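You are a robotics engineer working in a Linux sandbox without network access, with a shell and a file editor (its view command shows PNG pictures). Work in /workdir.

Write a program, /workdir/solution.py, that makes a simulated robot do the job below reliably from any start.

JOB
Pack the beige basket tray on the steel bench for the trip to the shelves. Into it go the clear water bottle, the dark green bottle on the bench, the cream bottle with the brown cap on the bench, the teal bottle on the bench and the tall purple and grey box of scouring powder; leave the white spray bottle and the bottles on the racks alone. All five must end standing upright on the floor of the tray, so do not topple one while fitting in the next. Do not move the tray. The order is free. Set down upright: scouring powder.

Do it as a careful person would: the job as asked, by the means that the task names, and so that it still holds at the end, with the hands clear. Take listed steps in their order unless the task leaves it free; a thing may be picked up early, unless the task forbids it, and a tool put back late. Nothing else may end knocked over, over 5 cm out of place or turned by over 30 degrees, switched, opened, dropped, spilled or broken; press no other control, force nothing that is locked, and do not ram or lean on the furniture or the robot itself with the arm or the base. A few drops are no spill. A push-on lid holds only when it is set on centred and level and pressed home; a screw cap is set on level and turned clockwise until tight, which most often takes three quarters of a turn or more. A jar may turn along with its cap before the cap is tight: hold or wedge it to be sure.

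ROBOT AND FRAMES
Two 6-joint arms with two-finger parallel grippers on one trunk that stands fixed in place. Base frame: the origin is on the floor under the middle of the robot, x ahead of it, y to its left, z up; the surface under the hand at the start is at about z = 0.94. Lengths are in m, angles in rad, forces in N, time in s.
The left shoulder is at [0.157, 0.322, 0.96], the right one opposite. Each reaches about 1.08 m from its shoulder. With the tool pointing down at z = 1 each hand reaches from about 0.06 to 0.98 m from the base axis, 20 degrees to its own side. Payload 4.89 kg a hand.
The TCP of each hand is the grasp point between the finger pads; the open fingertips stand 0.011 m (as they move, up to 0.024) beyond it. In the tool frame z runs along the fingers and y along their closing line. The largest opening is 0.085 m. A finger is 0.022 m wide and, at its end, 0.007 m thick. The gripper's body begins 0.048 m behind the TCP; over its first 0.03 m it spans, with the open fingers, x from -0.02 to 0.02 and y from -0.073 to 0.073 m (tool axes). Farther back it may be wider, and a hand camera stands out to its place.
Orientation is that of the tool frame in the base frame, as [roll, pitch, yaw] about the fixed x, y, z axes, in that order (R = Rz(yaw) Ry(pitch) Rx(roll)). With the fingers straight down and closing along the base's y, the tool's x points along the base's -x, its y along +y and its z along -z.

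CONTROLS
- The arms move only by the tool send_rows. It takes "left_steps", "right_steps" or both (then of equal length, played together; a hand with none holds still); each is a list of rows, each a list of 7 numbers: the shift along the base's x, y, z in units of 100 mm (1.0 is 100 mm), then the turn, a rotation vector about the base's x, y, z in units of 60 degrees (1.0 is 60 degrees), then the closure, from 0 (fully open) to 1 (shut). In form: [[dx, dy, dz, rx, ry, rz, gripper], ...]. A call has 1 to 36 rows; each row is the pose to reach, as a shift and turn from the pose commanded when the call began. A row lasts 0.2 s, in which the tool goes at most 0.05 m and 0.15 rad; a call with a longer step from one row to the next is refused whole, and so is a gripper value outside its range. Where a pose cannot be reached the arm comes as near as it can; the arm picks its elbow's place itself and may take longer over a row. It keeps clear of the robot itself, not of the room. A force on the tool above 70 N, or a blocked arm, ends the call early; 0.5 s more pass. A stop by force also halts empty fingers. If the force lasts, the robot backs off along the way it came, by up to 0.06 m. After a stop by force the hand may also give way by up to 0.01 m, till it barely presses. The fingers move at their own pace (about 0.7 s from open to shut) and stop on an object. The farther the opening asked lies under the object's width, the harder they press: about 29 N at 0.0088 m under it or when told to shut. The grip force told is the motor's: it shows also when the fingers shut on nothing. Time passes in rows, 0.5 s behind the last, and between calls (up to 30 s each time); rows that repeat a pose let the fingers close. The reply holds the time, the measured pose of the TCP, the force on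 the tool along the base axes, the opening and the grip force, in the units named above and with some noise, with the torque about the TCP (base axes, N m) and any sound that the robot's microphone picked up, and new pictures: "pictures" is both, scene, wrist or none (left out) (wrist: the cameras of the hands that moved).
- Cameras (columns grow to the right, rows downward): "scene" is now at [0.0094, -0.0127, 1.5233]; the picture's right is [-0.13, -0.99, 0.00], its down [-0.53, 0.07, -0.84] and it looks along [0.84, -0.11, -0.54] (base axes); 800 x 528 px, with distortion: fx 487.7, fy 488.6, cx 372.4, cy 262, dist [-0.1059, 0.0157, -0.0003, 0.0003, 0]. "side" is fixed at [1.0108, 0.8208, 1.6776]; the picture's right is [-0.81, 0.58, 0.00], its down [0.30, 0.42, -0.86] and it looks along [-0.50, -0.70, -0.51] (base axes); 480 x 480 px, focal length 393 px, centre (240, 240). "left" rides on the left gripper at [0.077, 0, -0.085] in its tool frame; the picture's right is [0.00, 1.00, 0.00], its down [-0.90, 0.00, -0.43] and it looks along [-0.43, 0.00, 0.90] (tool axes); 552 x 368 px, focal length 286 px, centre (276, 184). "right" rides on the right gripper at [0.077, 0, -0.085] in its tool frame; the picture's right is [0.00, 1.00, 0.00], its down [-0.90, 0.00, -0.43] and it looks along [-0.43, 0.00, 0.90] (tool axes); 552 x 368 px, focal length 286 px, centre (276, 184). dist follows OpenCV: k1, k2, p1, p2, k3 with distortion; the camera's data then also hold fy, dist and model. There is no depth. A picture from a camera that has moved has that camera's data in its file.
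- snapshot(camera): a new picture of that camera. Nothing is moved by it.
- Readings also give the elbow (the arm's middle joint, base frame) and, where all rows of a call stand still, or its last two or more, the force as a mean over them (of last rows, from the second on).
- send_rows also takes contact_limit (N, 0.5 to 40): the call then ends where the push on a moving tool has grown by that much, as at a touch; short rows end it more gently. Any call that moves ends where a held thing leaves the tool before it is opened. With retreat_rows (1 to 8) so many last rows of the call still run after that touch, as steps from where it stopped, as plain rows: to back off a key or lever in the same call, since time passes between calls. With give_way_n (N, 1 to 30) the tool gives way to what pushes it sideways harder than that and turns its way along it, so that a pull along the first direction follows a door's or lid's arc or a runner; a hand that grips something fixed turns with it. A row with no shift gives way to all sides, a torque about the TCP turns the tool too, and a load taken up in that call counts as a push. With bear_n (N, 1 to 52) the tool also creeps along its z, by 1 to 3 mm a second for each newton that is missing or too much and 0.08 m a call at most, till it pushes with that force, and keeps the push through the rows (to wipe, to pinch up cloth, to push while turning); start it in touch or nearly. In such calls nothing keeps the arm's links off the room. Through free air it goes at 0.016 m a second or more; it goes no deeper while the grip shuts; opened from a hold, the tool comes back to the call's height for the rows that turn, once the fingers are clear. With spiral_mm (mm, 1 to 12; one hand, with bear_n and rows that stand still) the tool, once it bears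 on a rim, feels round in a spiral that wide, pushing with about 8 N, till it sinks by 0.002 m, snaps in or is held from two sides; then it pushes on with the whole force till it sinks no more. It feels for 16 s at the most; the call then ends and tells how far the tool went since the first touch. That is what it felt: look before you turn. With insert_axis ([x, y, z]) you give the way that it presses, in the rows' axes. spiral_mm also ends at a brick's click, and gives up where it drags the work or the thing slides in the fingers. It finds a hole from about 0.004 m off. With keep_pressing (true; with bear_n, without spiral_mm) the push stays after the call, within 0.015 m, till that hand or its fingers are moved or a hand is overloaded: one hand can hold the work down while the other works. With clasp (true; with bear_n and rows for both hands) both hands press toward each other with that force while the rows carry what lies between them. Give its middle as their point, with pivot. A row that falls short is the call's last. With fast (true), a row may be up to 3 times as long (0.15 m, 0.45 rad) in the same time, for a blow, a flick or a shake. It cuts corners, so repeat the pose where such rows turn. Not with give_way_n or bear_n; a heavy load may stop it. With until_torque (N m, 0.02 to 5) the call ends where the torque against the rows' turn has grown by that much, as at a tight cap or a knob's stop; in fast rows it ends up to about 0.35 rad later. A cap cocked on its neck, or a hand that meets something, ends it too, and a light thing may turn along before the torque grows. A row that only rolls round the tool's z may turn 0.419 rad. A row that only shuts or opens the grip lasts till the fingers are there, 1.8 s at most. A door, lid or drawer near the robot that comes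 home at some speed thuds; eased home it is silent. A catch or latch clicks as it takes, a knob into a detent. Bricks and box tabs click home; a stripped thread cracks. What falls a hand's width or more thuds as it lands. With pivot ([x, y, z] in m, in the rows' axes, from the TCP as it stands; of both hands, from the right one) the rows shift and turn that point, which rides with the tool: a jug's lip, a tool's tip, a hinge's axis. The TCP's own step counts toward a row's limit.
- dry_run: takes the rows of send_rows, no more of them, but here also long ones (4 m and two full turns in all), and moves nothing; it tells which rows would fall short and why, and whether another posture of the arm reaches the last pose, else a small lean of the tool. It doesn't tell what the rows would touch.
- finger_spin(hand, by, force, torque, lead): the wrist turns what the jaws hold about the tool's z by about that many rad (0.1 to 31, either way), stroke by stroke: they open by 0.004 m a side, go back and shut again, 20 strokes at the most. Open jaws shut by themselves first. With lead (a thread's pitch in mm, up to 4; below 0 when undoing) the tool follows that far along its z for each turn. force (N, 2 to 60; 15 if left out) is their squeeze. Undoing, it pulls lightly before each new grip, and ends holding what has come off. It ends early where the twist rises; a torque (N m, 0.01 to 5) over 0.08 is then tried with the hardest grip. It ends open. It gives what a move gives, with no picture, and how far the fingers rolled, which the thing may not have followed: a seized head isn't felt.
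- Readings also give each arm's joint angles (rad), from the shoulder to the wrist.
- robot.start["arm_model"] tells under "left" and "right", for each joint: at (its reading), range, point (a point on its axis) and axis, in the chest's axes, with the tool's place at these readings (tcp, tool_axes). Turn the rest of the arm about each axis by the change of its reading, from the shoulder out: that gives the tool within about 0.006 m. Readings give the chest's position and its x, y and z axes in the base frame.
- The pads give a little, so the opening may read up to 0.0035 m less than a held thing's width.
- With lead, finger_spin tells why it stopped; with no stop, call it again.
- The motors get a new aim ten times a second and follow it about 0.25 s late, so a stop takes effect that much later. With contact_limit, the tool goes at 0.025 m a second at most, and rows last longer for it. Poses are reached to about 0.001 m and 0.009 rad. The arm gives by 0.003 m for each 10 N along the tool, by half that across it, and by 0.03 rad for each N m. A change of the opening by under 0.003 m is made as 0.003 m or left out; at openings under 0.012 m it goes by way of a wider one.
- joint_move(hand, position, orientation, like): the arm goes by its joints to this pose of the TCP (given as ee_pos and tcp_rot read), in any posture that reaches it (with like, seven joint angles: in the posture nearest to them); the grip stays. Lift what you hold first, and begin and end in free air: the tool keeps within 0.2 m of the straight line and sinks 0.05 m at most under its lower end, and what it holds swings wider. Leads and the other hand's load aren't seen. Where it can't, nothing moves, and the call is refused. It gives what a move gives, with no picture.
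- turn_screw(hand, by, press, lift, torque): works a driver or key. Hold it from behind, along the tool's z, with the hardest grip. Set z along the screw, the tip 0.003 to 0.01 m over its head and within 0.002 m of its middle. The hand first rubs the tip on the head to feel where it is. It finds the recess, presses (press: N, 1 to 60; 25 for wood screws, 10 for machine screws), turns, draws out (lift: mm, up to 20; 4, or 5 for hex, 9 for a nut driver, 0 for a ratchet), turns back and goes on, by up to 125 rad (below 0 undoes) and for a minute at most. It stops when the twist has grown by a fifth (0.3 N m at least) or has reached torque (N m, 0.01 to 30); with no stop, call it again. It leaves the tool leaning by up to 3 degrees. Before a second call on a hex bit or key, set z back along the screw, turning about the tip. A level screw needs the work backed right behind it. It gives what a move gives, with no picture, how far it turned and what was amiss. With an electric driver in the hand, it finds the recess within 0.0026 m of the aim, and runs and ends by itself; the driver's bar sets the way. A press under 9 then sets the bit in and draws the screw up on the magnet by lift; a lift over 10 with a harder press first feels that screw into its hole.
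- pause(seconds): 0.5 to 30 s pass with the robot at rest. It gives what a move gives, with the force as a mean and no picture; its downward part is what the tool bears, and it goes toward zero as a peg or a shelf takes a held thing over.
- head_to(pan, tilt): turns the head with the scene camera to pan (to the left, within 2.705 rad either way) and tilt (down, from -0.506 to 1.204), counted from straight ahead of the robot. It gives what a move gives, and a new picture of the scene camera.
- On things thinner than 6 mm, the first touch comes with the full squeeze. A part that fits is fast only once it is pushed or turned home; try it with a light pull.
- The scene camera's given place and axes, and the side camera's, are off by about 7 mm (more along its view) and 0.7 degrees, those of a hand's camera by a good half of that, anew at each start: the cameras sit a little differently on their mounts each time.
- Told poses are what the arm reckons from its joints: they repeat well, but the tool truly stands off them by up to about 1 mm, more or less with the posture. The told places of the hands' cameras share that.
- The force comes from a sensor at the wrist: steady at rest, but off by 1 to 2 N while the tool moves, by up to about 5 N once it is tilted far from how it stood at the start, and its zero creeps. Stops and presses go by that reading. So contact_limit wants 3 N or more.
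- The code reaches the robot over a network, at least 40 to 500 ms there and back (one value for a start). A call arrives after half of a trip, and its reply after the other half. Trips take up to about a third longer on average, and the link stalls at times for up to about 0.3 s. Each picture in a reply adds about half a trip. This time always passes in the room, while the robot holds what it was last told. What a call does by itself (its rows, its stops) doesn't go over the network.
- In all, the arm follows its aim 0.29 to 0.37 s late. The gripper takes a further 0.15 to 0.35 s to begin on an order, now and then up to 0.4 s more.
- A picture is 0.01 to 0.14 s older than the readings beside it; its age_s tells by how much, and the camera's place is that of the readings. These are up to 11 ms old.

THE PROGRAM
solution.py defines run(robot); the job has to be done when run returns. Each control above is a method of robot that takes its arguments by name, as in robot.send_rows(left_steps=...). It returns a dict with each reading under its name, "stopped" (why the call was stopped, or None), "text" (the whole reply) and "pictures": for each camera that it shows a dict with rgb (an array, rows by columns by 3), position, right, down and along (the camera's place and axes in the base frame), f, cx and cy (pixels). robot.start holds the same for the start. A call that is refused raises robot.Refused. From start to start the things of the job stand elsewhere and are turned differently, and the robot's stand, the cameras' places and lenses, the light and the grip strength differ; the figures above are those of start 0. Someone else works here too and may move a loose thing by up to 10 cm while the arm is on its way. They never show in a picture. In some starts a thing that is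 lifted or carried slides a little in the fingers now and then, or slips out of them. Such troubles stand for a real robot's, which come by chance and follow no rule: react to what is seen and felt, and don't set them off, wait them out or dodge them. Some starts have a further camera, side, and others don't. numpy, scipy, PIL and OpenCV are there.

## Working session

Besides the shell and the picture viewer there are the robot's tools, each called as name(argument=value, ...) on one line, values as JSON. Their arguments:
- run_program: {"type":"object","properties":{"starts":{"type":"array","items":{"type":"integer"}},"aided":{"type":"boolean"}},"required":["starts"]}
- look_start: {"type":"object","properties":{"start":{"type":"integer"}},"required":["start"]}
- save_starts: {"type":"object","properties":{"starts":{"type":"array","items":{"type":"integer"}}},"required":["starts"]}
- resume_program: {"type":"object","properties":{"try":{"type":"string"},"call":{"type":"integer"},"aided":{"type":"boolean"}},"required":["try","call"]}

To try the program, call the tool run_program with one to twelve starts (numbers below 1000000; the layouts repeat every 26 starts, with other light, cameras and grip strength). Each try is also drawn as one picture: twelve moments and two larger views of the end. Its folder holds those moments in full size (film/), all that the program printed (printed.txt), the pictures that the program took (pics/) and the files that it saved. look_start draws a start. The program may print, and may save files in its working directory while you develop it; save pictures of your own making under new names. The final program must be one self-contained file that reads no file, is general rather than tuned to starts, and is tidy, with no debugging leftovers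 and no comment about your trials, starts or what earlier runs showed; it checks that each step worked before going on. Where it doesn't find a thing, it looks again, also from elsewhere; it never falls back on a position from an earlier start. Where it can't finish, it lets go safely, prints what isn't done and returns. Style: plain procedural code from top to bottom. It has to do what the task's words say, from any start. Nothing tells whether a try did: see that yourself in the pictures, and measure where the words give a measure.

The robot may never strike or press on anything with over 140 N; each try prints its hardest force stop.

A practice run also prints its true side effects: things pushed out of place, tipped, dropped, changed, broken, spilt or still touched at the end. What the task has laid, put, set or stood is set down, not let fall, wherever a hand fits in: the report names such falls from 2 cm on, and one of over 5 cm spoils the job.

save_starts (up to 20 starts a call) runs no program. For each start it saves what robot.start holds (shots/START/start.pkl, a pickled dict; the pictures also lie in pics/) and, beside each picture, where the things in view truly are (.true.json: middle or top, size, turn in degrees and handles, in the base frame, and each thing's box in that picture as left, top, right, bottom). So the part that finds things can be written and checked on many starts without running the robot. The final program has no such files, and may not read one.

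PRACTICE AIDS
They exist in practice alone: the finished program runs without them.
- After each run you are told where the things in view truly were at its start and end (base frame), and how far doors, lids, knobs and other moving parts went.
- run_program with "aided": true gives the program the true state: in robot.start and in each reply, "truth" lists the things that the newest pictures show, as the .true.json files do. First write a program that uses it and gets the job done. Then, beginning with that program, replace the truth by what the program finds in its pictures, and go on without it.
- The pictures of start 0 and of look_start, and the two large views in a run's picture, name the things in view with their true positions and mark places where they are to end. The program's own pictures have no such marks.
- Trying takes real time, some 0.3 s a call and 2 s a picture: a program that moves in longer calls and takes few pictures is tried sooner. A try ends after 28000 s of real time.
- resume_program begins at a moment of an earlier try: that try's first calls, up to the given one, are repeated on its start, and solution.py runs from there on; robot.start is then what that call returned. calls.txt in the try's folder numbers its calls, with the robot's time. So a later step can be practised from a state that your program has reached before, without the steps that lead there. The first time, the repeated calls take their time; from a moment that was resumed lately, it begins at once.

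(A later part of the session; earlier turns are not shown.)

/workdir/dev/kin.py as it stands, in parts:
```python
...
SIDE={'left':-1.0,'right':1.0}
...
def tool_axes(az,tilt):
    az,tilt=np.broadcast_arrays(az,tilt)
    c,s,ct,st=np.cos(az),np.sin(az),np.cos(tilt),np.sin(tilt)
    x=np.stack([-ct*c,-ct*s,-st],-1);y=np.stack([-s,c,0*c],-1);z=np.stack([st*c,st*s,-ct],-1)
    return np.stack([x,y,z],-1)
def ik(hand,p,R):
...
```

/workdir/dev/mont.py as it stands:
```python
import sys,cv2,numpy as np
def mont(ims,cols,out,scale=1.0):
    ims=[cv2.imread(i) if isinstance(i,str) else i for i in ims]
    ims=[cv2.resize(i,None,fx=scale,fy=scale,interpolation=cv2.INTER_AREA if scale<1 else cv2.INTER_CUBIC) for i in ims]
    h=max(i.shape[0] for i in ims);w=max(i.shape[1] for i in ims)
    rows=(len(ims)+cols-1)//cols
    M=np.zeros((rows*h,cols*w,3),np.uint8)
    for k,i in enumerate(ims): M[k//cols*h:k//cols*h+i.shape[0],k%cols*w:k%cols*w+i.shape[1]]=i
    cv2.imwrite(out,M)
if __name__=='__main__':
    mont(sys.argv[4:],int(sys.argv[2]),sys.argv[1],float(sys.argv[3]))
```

View /workdir/dev/m.png

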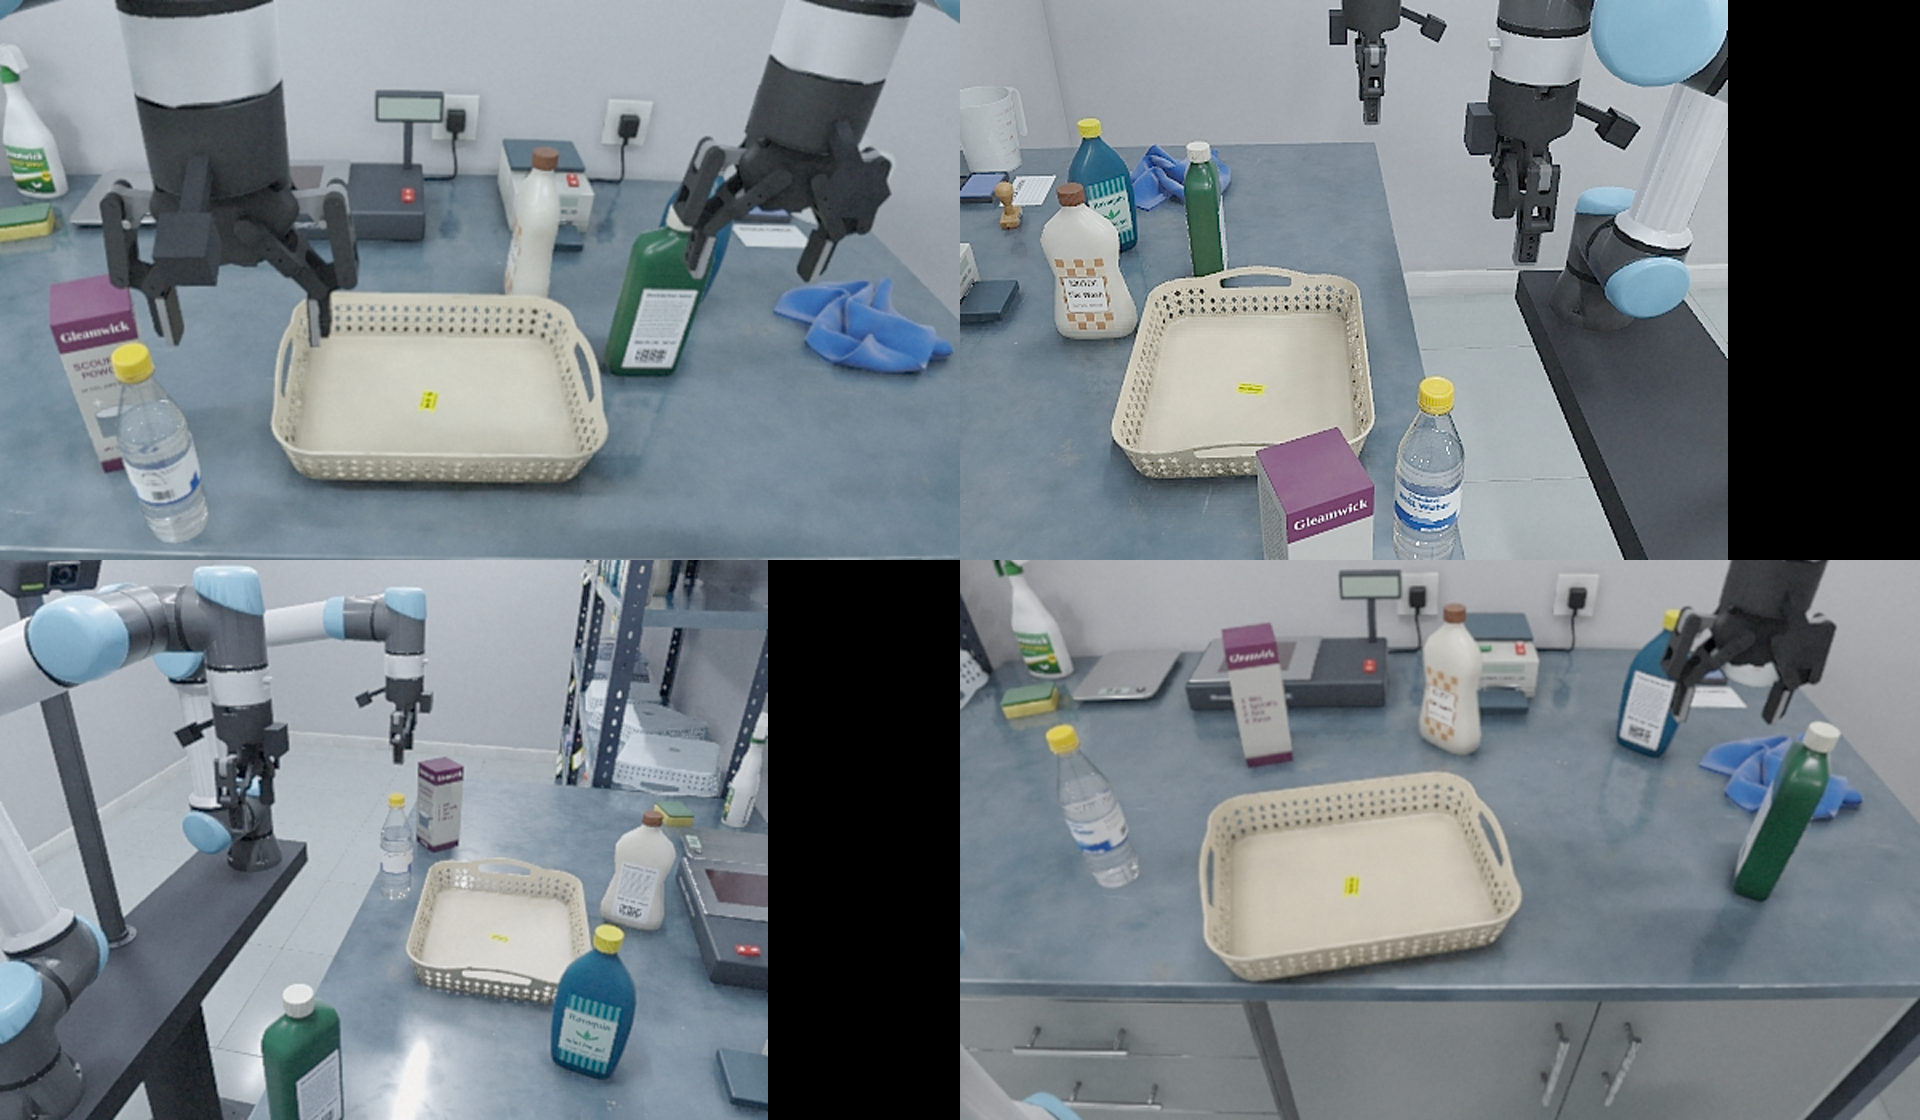

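```bash
cd /workdir; cat > dev/explore1.py <<'E'
cmd={}
def begin(robot):
    for h in SIDE:
        cmd[h]=[np.array(robot.start[h+'_ee_pos']),Rot.from_euler('xyz',robot.start[h+'_tcp_rot']).as_matrix(),0.0]
def rows_to(h,p,R,g,n=None,step=0.045):
    p0,R0,g0=cmd[h]
    rv=Rot.from_matrix(R@R0.T).as_rotvec()
    n=n or max(1,int(np.ceil(max(np.linalg.norm(p-p0)/step,np.linalg.norm(rv)/0.14))))
    return [[*map(float,(p-p0)*k/n*10),*map(float,rv*k/n/(np.pi/3)),g] for k in range(1,n+1)]
def move(robot,h,p,R,g=None,step=0.045,**kw):
    p=np.array(p,float); g=cmd[h][2] if g is None else g
    r=robot.send_rows(**{h+'_steps':rows_to(h,p,R,g,step=step)},**kw)
    cmd[h]=[p,R,g]
    if r['stopped']:
        print('stopped',r['stopped']); cmd[h]=[np.array(r[h+'_ee_pos']),Rot.from_euler('xyz',r[h+'_tcp_rot']).as_matrix(),g]
    return r
def run(robot):
    begin(robot)
    T={t['name']:t for t in robot.start['truth']}
    park={}
    for h in SIDE:
        s=-SIDE[h]
        move(robot,h,cmd[h][0]*[1,1,0]+[0,0,1.33],cmd[h][1])
        park[h]=(np.array([0.33,s*0.62,1.40]),tool_axes(0,0.0))
        move(robot,h,*park[h])
    r=robot.head_to(pan=0,tilt=0.62)
    print(r['text']); print(r.keys())
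    T.update({t['name']:t for t in r['truth']})
    for n in ['water bottle','scouring powder box','tile cleaner bottle','toilet cleaner bottle','floor cleaner bottle']:
        t=T[n];c=np.array(t['centre'])
        h='left' if c[1]>-0.05 else 'right'
        rad=np.arctan2(c[1]+0.42*SIDE[h],c[0]-0.06)
        for k in range(4):
            az=np.radians(t['yaw'])+k*np.pi/2
            az=(az+np.pi)%(2*np.pi)-np.pi
            if abs(az-rad)>1.3: continue
            R=tool_axes(az,0.85)
            cam=c-0.24*np.array([np.cos(az),np.sin(az),0]);cam[2]=1.14
            p=cam-R@[0.077,0,-0.085]
            q,d=ik(h,p,R)
            if d>0.79 or q[2]>2.5 or ik(h,[p[0],p[1],1.3],R)[1]>0.8: continue
            if any(min(np.hypot(*(np.array(o['centre'][:2])-(p-R[:,2]*a)[:2])) for a in (0,0.05,0.1,0.15,0.2))<0.125 for m,o in T.items() if 'centre' in o and 'tray' not in m): continue
            move(robot,h,[p[0],p[1],1.3],R)
            r=move(robot,h,p,R,pictures='both')
            print(n,h,k,az,r['time'],np.round(q,2),r[h+'_joint angles'])
            move(robot,h,[p[0],p[1],1.3],R)
        move(robot,h,*park[h])
E
(sed '/^if __name__/,$d' dev/kin.py; cat dev/explore1.py) > solution.py
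```

```text
(no output)
```

run_program(starts=[1,5,12], aided=true)

```text
start 1: the program ran to its end; ended at 71 s after 31 calls; force stops 0; side effects: none; picture: runs/003_start1/film.png
truly, at the start (base frame, m): scouring powder box middle [0.74, 0.391, 1.04], turned -65.0 degrees; beige tray top [0.541, -0.099, 0.943], turned -49.0 degrees; tile cleaner bottle middle [0.933, 0.081, 1.051], turned 82.0 degrees; toilet cleaner bottle middle [0.915, -0.434, 1.051], turned -109.0 degrees; floor cleaner bottle middle [0.498, -0.427, 1.051], turned -135.0 degrees; water bottle middle [0.47, 0.336, 1.046], turned -127.0 degrees; bottle cap middle [0.498, -0.427, 1.156], turned -135.0 degrees; lid middle [0.47, 0.336, 1.15], turned -127.0 degrees; basket tray middle [0.541, -0.099, 0.978], turned -49.0 degrees
truly, at the end (base frame, m): scouring powder box middle [0.74, 0.391, 1.04], turned -65.0 degrees; beige tray top [0.541, -0.099, 0.943], turned -49.0 degrees; tile cleaner bottle middle [0.933, 0.081, 1.051], turned 82.0 degrees; toilet cleaner bottle middle [0.915, -0.434, 1.051], turned -109.0 degrees; floor cleaner bottle middle [0.498, -0.427, 1.051], turned -135.0 degrees; water bottle middle [0.47, 0.336, 1.046], turned -127.0 degrees; bottle cap middle [0.498, -0.427, 1.156], turned -135.0 degrees; lid middle [0.47, 0.336, 1.15], turned -127.0 degrees
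truly, parts that move: price checker switch turns from 8 (shut) to -8 (open) degrees: 8 at the start, 8 to 8 on the way, 8 at the end; printer switch turns from 8 (shut) to -8 (open) degrees: 8 at the start, 8 to 8 on the way, 8 at the end; print key slides from 0 (shut) to 3 (open) mm: -0 at the start, -0 to -0 on the way, -0 at the end; printer lid turns from 0 (shut) to 100 (open) degrees: -0 at the start, -0 to -0 on the way, -0 at the end
time: 10.4
left_ee_pos: [0.3298, 0.6198, 1.4]
left_tcp_rot: [3.142, 0.0, -3.141]
left_force: [-0.1, 0.2, 0.3]
left_moment: [-0.04, -0.01, 0.01]
left_width: 0.0853
left_grasp_force: 0.0
left_joint angles: [-1.047, -0.192, 0.0, 1.021, 0.829, 1.571, -1.049]
left_elbow: [0.0259, 0.3461, 1.3771]
right_ee_pos: [0.3301, -0.6198, 1.3993]
right_tcp_rot: [3.14, -0.002, -3.14]
right_force: [0.2, 0.7, 0.1]
right_moment: [-0.09, 0.03, 0.0]
right_width: 0.0853
right_grasp_force: 0.1
right_joint angles: [-1.047, -0.192, 0.0, 1.023, 0.829, 1.571, -1.049]
right_elbow: [0.0258, -0.3458, 1.3771]
chest position: [-0.0001, 0.0001, 0.9599]
chest axes: [[1.0, 0.0, 0.0], [0.0, 1.0, 0.0], [0.0, 0.0, 1.0]]
head pan, tilt: [-0.002, 0.62]
dict_keys(['stopped', 'text', 'time', 'left_ee_pos', 'left_tcp_rot', 'left_force', 'left_moment', 'left_width', 'left_grasp_force', 'left_joint angles', 'left_elbow', 'right_ee_pos', 'right_tcp_rot', 'right_force', 'right_moment', 'right_width', 'right_grasp_force', 'right_joint angles', 'right_elbow', 'chest position', 'chest axes', 'head pan, tilt', 'truth', 'pictures'])
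water bottle left 1 -0.6457718232379022 14.8 [-1.32 -0.88  2.17  0.87  0.8  -2.13] [-1.325, -0.883, 0.0, 2.164, 0.862, 0.801, -2.142]
water bottle left 2 0.925024503556994 19.3 [ 0.63 -0.26  2.01  1.77  2.42  1.54] [-1.295, -0.974, 0.0, 1.824, 0.829, 0.716, -1.599]
scouring powder box left 0 -1.1344640137963142 27.9 [-0.65  0.24  1.45  1.46  0.75 -1.89] [-0.792, 0.192, 0.0, 1.124, 0.456, 0.815, -2.492]
tile cleaner bottle left 3 -0.13962634015954656 38.2 [0.27 0.45 1.42 2.72 1.67 0.09] [0.157, 0.463, 0.0, 1.393, 3.046, 1.028, -0.398]
toilet cleaner bottle right 1 -0.3316125578789224 49.8 [-0.09  0.29  1.64  2.77  1.75  0.16] [-0.084, 0.291, 0.0, 1.642, 2.768, 1.756, 0.169]
floor cleaner bottle right 1 -0.7853981633974483 59.3 [ 0.31 -0.49  2.26  2.26  2.3   0.9 ] [0.309, -0.483, 0.0, 2.264, 2.26, 2.306, 0.909]
floor cleaner bottle right 2 0.7853981633974483 66.2 [-1.23 -0.48  2.03  1.09  0.83 -2.2 ] [-1.23, -0.482, 0.0, 2.03, 1.089, 0.826, -2.201]

start 5: the program ran to its end; ended at 79 s after 34 calls; force stops 0; side effects: none; picture: runs/003_start5/film.png
truly, at the start (base frame, m): scouring powder box middle [0.902, 0.24, 1.04], turned -165.0 degrees; beige tray top [0.578, 0.073, 0.943], turned -78.0 degrees; tile cleaner bottle middle [0.929, -0.06, 1.051], turned -134.0 degrees; toilet cleaner bottle middle [0.918, -0.381, 1.051], turned 51.0 degrees; floor cleaner bottle middle [0.595, -0.448, 1.051], turned -27.0 degrees; water bottle middle [0.607, 0.398, 1.046], turned -117.0 degrees; bottle cap middle [0.595, -0.448, 1.156], turned -27.0 degrees; lid middle [0.607, 0.398, 1.15], turned -117.0 degrees; bottle cap middle [0.918, -0.381, 1.156], turned 51.0 degrees
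truly, at the end (base frame, m): scouring powder box middle [0.902, 0.24, 1.04], turned -165.0 degrees; beige tray top [0.578, 0.073, 0.943], turned -78.0 degrees; tile cleaner bottle middle [0.929, -0.06, 1.051], turned -134.0 degrees; toilet cleaner bottle middle [0.918, -0.381, 1.051], turned 51.0 degrees; floor cleaner bottle middle [0.595, -0.448, 1.051], turned -27.0 degrees; water bottle middle [0.607, 0.398, 1.046], turned -117.0 degrees; bottle cap middle [0.595, -0.448, 1.156], turned -27.0 degrees; lid middle [0.607, 0.398, 1.15], turned -117.0 degrees
truly, parts that move: top drawer unit drawer slides from 0 (shut) to 465 (open) mm: 0 at the start, 0 to 0 on the way, 0 at the end; price checker switch turns from 8 (shut) to -8 (open) degrees: 8 at the start, 8 to 8 on the way, 8 at the end; print key slides from 0 (shut) to 3 (open) mm: -0 at the start, -0 to -0 on the way, -0 at the end; printer switch turns from 8 (shut) to -8 (open) degrees: 8 at the start, 8 to 8 on the way, 8 at the end; printer lid turns from 0 (shut) to 100 (open) degrees: -0 at the start, -0 to -0 on the way, -0 at the end
time: 7.9
left_ee_pos: [0.3299, 0.6199, 1.3998]
left_tcp_rot: [3.141, 0.0, 3.14]
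left_force: [0.1, 0.2, 0.1]
left_moment: [-0.03, 0.01, 0.02]
left_width: 0.0852
left_grasp_force: 0.1
left_joint angles: [-1.049, -0.192, 0.0, 1.023, 0.831, 1.571, -1.049]
left_elbow: [0.0251, 0.3462, 1.3768]
right_ee_pos: [0.3302, -0.6196, 1.3999]
right_tcp_rot: [-3.141, 0.0, 3.141]
right_force: [0.3, 0.5, -0.7]
right_moment: [-0.06, 0.04, 0.01]
right_width: 0.0852
right_grasp_force: 0.0
right_joint angles: [-1.045, -0.192, 0.0, 1.023, 0.829, 1.571, -1.045]
right_elbow: [0.025, -0.3459, 1.377]
chest position: [0.0001, 0.0001, 0.9599]
chest axes: [[1.0, 0.0, 0.0], [0.0, 1.0, 0.0], [0.0, 0.0, 1.0]]
head pan, tilt: [-0.002, 0.621]
dict_keys(['stopped', 'text', 'time', 'left_ee_pos', 'left_tcp_rot', 'left_force', 'left_moment', 'left_width', 'left_grasp_force', 'left_joint angles', 'left_elbow', 'right_ee_pos', 'right_tcp_rot', 'right_force', 'right_moment', 'right_width', 'right_grasp_force', 'right_joint angles', 'right_elbow', 'chest position', 'chest axes', 'head pan, tilt', 'truth', 'pictures'])
water bottle left 1 -0.47123889803846897 11.8 [-0.87 -0.55  2.24  1.94  0.75 -1.23] [-0.873, -0.546, 0.0, 2.236, 1.941, 0.749, -1.232]
water bottle left 2 1.0995574287564276 18.1 [0.36 0.01 1.8  1.95 2.41 1.4 ] [0.36, 0.014, 0.0, 1.805, 1.944, 2.416, 1.405]
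scouring powder box left 2 0.2617993877991496 27.9 [0.22 0.36 1.55 2.69 1.93 0.33] [0.22, 0.354, 0.0, 1.55, 2.697, 1.925, 0.333]
tile cleaner bottle right 2 0.8028514559173914 40.5 [ 0.01  0.49  1.33  2.49  1.   -0.59] [0.009, 0.487, 0.0, 1.332, 2.492, 1.007, -0.59]
toilet cleaner bottle right 0 0.8901179185171078 52.7 [-0.49  0.48  1.24  1.93  0.74 -1.28] [-0.485, 0.476, 0.0, 1.241, 1.939, 0.744, -1.274]
toilet cleaner bottle right 3 -0.6806784082777888 59.1 [0.15 0.46 1.37 2.48 2.16 0.63] [0.157, 0.463, 0.0, 1.367, 2.484, 2.168, 0.63]
floor cleaner bottle right 0 -0.47123889803846897 68.0 [-0.09 -0.48  2.33  2.66  1.86  0.26] [-0.087, -0.476, 0.0, 2.328, 2.667, 1.857, 0.258]
floor cleaner bottle right 1 1.0995574287564276 74.4 [-0.92 -0.    1.67  1.21  0.83 -2.21] [-0.925, 0.0, 0.0, 1.67, 1.203, 0.827, -2.208]

start 12: the program ran to its end; ended at 68 s after 28 calls; force stops 0; side effects: none; picture: runs/003_start12/film.png
truly, at the start (base frame, m): scouring powder box middle [0.905, 0.403, 1.04], turned 7.0 degrees; beige tray top [0.619, -0.144, 0.943], turned 135.0 degrees; tile cleaner bottle middle [0.935, 0.117, 1.051], turned 123.0 degrees; toilet cleaner bottle middle [0.749, -0.5, 1.051], turned 20.0 degrees; floor cleaner bottle middle [0.467, -0.475, 1.051], turned 22.0 degrees; water bottle middle [0.586, 0.398, 1.046], turned 116.0 degrees; bottle cap middle [0.467, -0.475, 1.156], turned 22.0 degrees; lid middle [0.586, 0.398, 1.15], turned 116.0 degrees; bottle cap middle [0.749, -0.5, 1.156], turned 20.0 degrees; basket tray middle [0.619, -0.144, 0.978], turned 135.0 degrees
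truly, at the end (base frame, m): scouring powder box middle [0.905, 0.403, 1.04], turned 7.0 degrees; beige tray top [0.619, -0.144, 0.943], turned 135.0 degrees; tile cleaner bottle middle [0.935, 0.117, 1.051], turned 123.0 degrees; toilet cleaner bottle middle [0.749, -0.5, 1.051], turned 20.0 degrees; floor cleaner bottle middle [0.467, -0.475, 1.051], turned 22.0 degrees; water bottle middle [0.586, 0.398, 1.046], turned 116.0 degrees; bottle cap middle [0.467, -0.475, 1.156], turned 22.0 degrees; lid middle [0.586, 0.398, 1.15], turned 116.0 degrees
truly, parts that move: top drawer unit drawer slides from 0 (shut) to 465 (open) mm: 0 at the start, 0 to 0 on the way, 0 at the end; price checker switch turns from 8 (shut) to -8 (open) degrees: 8 at the start, 8 to 8 on the way, 8 at the end; kitchen scale tare button slides from 0 (shut) to 2 (open) mm: -0 at the start, -0 to -0 on the way, -0 at the end; printer switch turns from 8 (shut) to -8 (open) degrees: 8 at the start, 8 to 8 on the way, 8 at the end
time: 8.4
left_ee_pos: [0.3301, 0.6197, 1.3998]
left_tcp_rot: [3.141, 0.0, -3.14]
left_force: [0.4, -0.5, 0.3]
left_moment: [0.09, 0.06, 0.0]
left_width: 0.0853
left_grasp_force: 0.1
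left_joint angles: [-1.047, -0.192, 0.0, 1.021, 0.829, 1.571, -1.045]
left_elbow: [0.0258, 0.346, 1.377]
right_ee_pos: [0.3298, -0.6198, 1.4001]
right_tcp_rot: [3.141, 0.0, 3.142]
right_force: [0.5, 0.5, 0.0]
right_moment: [-0.09, 0.07, 0.0]
right_width: 0.0853
right_grasp_force: 0.1
right_joint angles: [-1.049, -0.19, 0.0, 1.019, 0.827, 1.571, -1.049]
right_elbow: [0.0259, -0.3471, 1.3771]
chest position: [0.0, 0.0001, 0.9601]
chest axes: [[1.0, 0.0, 0.0], [0.0, 1.0, 0.0], [0.0, 0.0, 1.0]]
head pan, tilt: [-0.002, 0.62]
dict_keys(['stopped', 'text', 'time', 'left_ee_pos', 'left_tcp_rot', 'left_force', 'left_moment', 'left_width', 'left_grasp_force', 'left_joint angles', 'left_elbow', 'right_ee_pos', 'right_tcp_rot', 'right_force', 'right_moment', 'right_width', 'right_grasp_force', 'right_joint angles', 'right_elbow', 'chest position', 'chest axes', 'head pan, tilt', 'truth', 'pictures'])
water bottle left 2 -1.1170107212763707 13.2 [-0.87 -0.08  1.75  1.25  0.81 -2.16] [-0.869, -0.079, 0.0, 1.756, 1.244, 0.808, -2.161]
water bottle left 3 0.45378560551852587 20.4 [ 0.09 -0.45  2.31  2.63  1.97  0.38] [0.084, -0.452, 0.0, 2.309, 2.632, 1.962, 0.372]
tile cleaner bottle left 2 -0.9948376736367681 34.1 [-0.13  0.55  1.2   2.2   0.83 -0.94] [-0.126, 0.545, 0.0, 1.196, 2.199, 0.831, -0.941]
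toilet cleaner bottle right 3 -1.221730476396031 47.3 [0.13 0.3  1.5  2.05 2.39 1.24] [0.126, 0.305, 0.0, 1.494, 2.044, 2.396, 1.241]
floor cleaner bottle right 0 0.3839724354387526 56.7 [-1.64 -0.81  2.14  0.86  0.83 -2.21] [-1.642, -0.815, 0.0, 2.14, 0.862, 0.827, -2.21]
floor cleaner bottle right 3 -1.1868238913561449 62.9 [ 0.3  -0.33  2.08  1.85  2.42  1.44] [-1.436, -1.288, 0.0, 2.354, 1.405, 0.771, -1.114]
```

```bash
cd /workdir; ls runs/003_start1 runs/003_start1/pics; head -c 2500 runs/003_start1/calls.txt; python3 dev/mont.py dev/m.png 3 1.2 $(ls runs/003_start{1,5}/pics/*_{left,right}.png | grep -v 000_ | head -15)
```

```text
runs/003_start1:
calls.txt
film
film.png
pics
printed.txt
solution.py

runs/003_start1/pics:
000_left.json
000_left.png
000_right.json
000_right.png
000_scene.json
000_scene.png
000_side.json
000_side.png
006_scene.json
006_scene.png
008_left.json
008_left.png
008_scene.json
008_scene.png
011_left.json
011_left.png
011_scene.json
011_scene.png
016_left.json
016_left.png
016_scene.json
016_scene.png
021_left.json
021_left.png
021_scene.json
021_scene.png
026_right.json
026_right.png
026_scene.json
026_scene.png
031_right.json
031_right.png
031_scene.json
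031_scene.png
035_right.json
035_right.png
035_scene.json
035_scene.png
1 1.4 s send_rows
2 4.7 s send_rows
3 6.2 s send_rows
4 9.1 s send_rows
5 10.4 s head_to
6 13.0 s send_rows
7 14.8 s send_rows
8 16.6 s send_rows
9 18.2 s send_rows
10 19.3 s send_rows
11 21.2 s send_rows
12 23.8 s send_rows
13 26.0 s send_rows
14 27.9 s send_rows
15 30.0 s send_rows
16 32.4 s send_rows
17 36.5 s send_rows
18 38.2 s send_rows
19 40.1 s send_rows
20 44.6 s send_rows
21 48.1 s send_rows
22 49.8 s send_rows
23 51.7 s send_rows
24 55.0 s send_rows
25 57.6 s send_rows
26 59.3 s send_rows
27 61.2 s send_rows
28 64.5 s send_rows
29 66.2 s send_rows
30 68.1 s send_rows
31 70.8 s send_rows
```

View /workdir/dev/m.png

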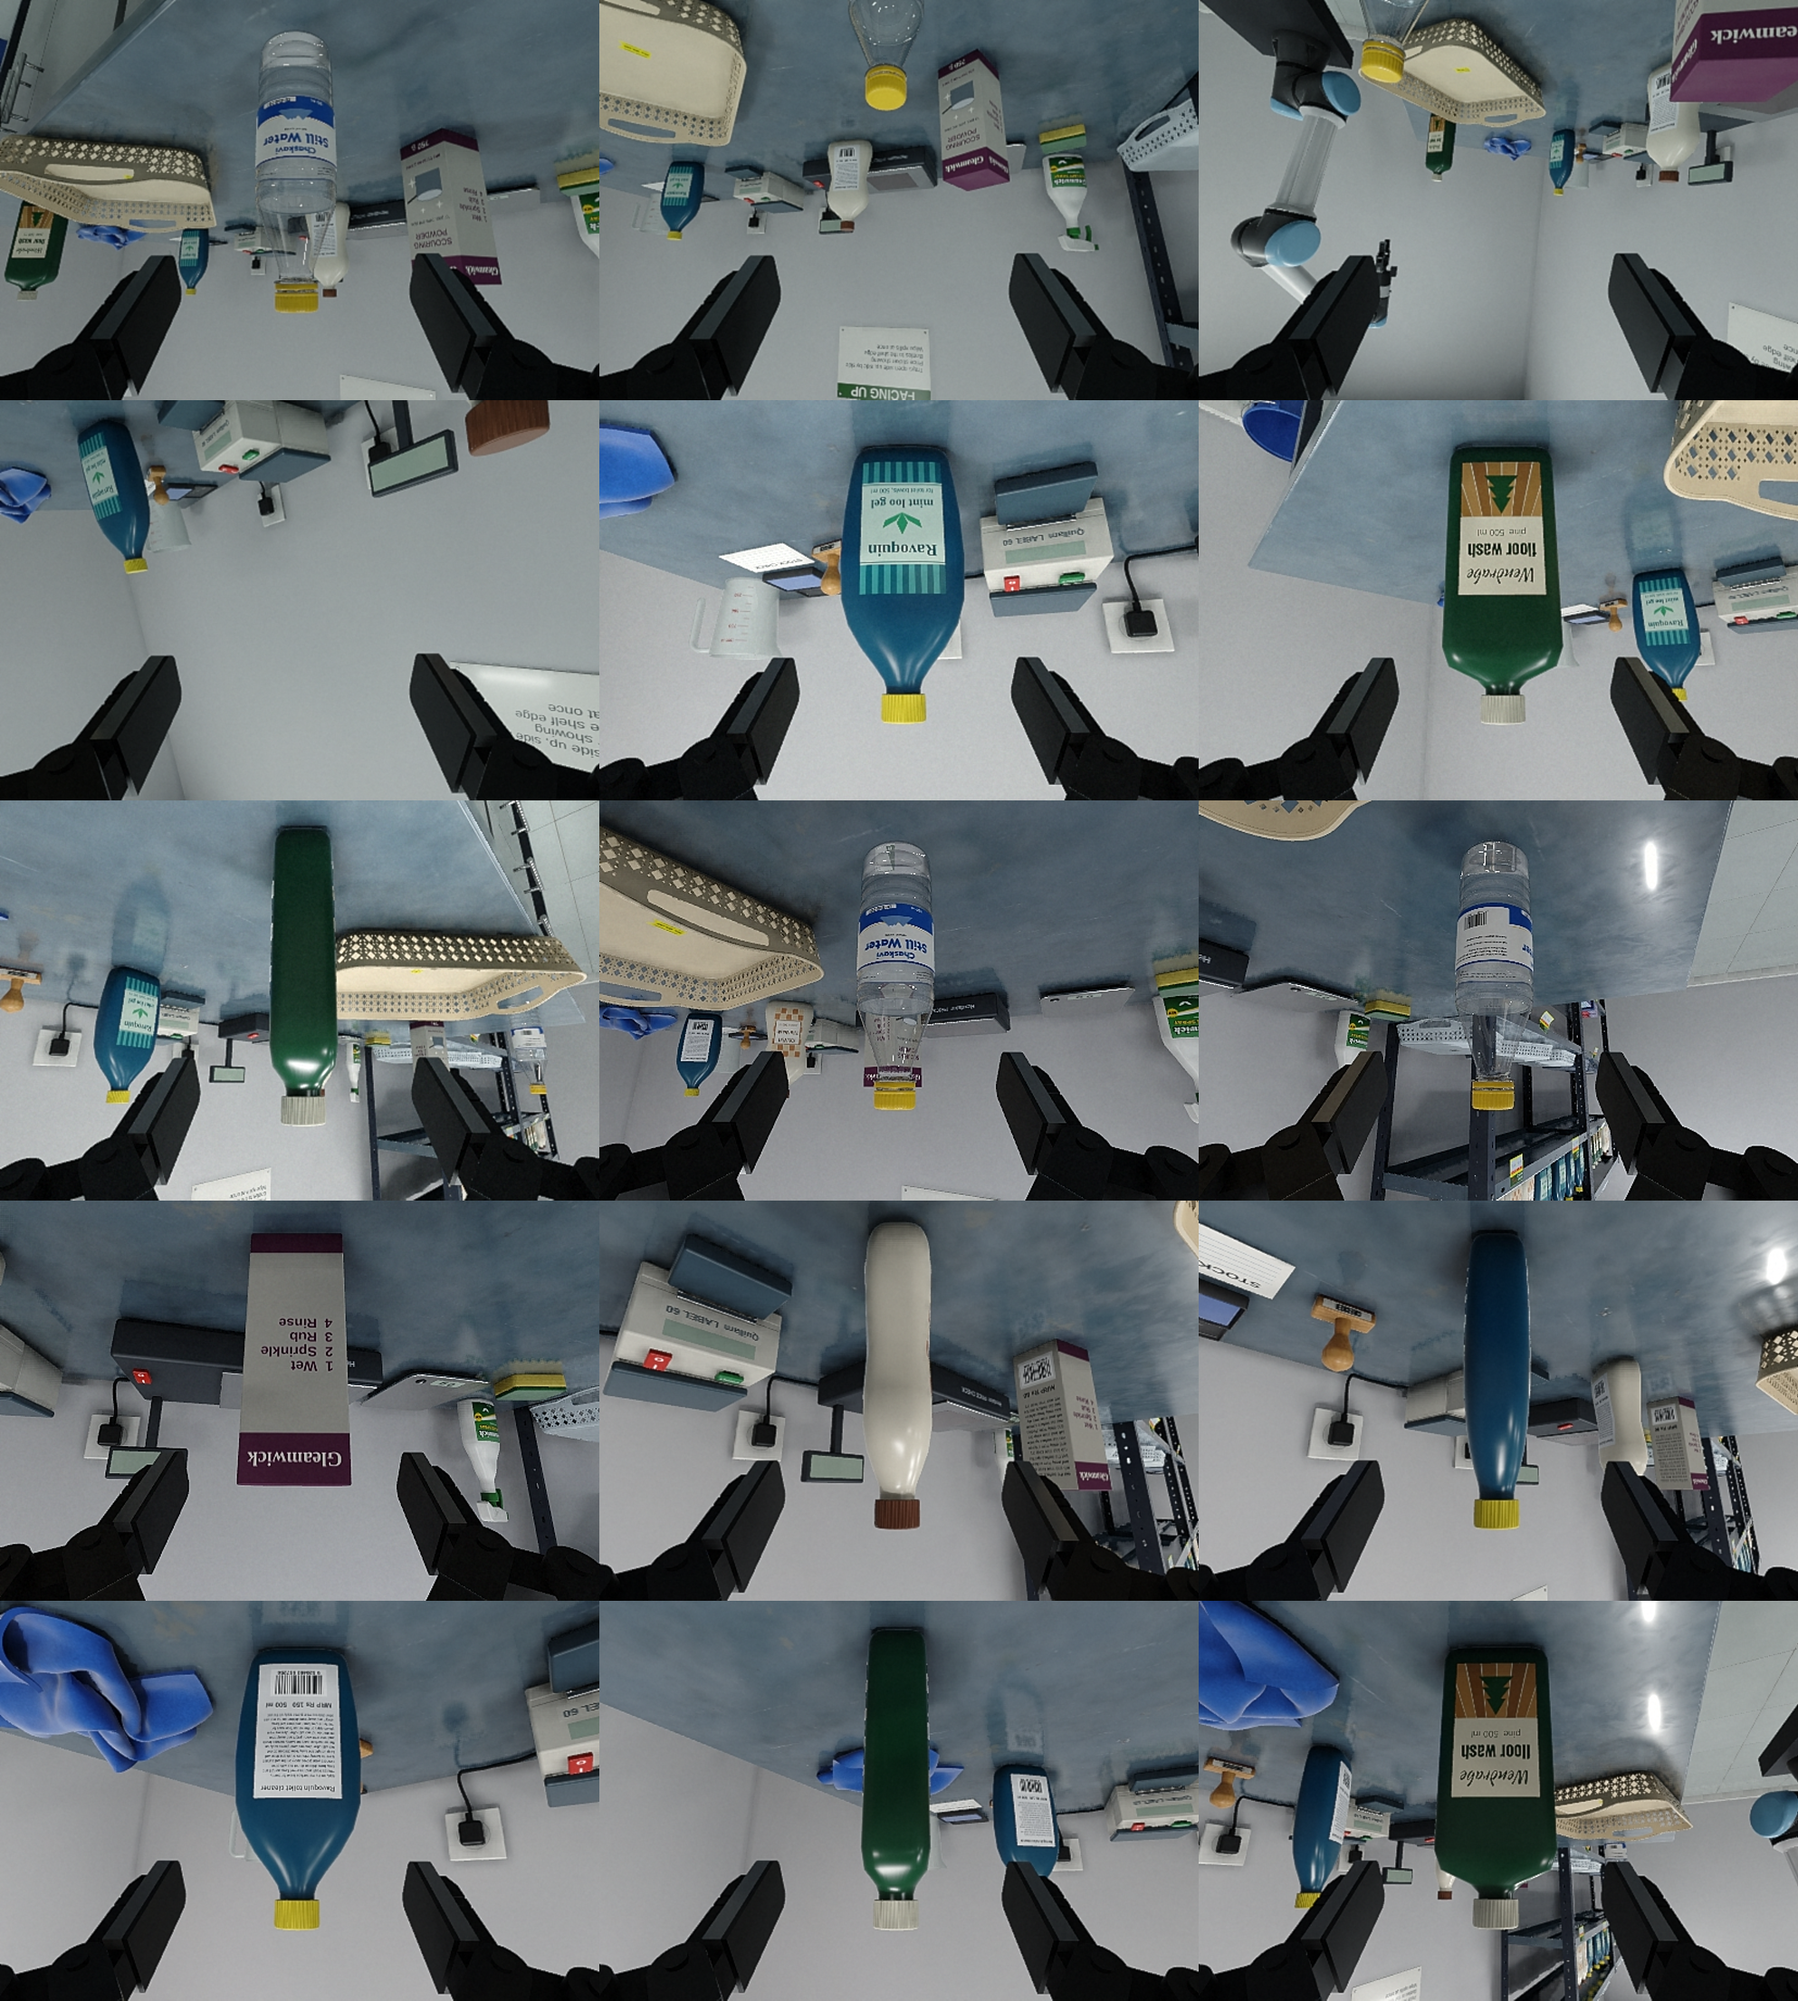

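```bash
cd /workdir; cat > dev/util.py <<'E'
import json,cv2,numpy as np,glob,os
def loadpic(f):
    c=json.load(open(f.replace('.png','.json')))
    c={k:(np.array(v) if isinstance(v,list) else v) for k,v in c.items()}
    c['rgb']=cv2.imread(f)[...,::-1].copy()
    return c
def proj(c,P):
    d=np.asarray(P)-c['position']; z=d@c['along']; x=d@c['right']/z; y=d@c['down']/z
    if 'dist' in c:
        k1,k2,p1,p2,k3=c['dist']; r=x*x+y*y; g=1+k1*r+k2*r*r+k3*r**3
        x,y=x*g+2*p1*x*y+p2*(r+2*x*x),y*g+p1*(r+2*y*y)+2*p2*x*y
    return np.stack([c['cx']+c['f']*x,c['cy']+c.get('fy',c['f'])*y],-1)
def truth(s):
    T={}
    for k in (s%26,s%26+26):
        for f in glob.glob(f'/workdir/shots/{k}/pics/*.true.json'):
            for t in json.load(open(f))['things']:
                n={'scouring powder box':'box','tile cleaner bottle':'cream','toilet cleaner bottle':'teal','floor cleaner bottle':'green','water bottle':'water','basket tray':'tray','beige tray':'tray'}.get(t['name'])
                if n: T[n]=np.array([*(t.get('centre') or t['top'])[:2],np.radians(t['yaw'])])
    return T
E
cat > dev/prof.py <<'E'
import sys;sys.path.insert(0,'dev')
from util import *; from mont import mont
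out=[]
for s in (5,12,1):
    T=truth(s)
    for f in sorted(glob.glob(f'runs/003_start{s}/pics/*_left.png')+glob.glob(f'runs/003_start{s}/pics/*_right.png')):
        if '000_' in f: continue
        c=loadpic(f)
        for n,t in T.items():
            d=t[:2]-c['position'][:2]
            if abs(np.linalg.norm(d)-0.24)<0.005 and abs(c['position'][2]-1.14)<0.005 and abs(d@c['right'][:2])<0.005 and n!='box':
                k=round((np.arctan2(d[1],d[0])-t[2])/(np.pi/2))%2
                if any(o[0]==(n,k if n!='water' else 0) for o in out): continue
                u,v=np.meshgrid(np.arange(-0.07,0.07,1/3000),np.arange(0.24,-0.01,-1/3000))
                P=np.array([t[0],t[1],0.94])+u[...,None]*c['right']+v[...,None]*[0,0,1]
                m=proj(c,P).astype('f4')-0.5
                im=cv2.remap(c['rgb'][...,::-1],m[...,0],m[...,1],cv2.INTER_CUBIC)
                for a in range(-60,61,10): im[:,210+a*3]=im[:,210+a*3]*0.6+np.array([0,0,100 if a%50 else 0])
                for a in range(0,240,10):
                    im[720-a*3]=im[720-a*3]*0.6+np.array([0,0,100 if a%50 else 0])
                    cv2.putText(im,str(a),(0,720-a*3),0,0.4,(0,255,255))
                out.append(((n,k if n!='water' else 0),im))
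out.sort(key=lambda o:o[0]);print([o[0] for o in out])
mont([o[1] for o in out],4,'dev/m.png')
E
python3 dev/prof.py
```

```text
[('cream', 0), ('green', 0), ('green', 1), ('teal', 0), ('teal', 1), ('water', 0)]
```

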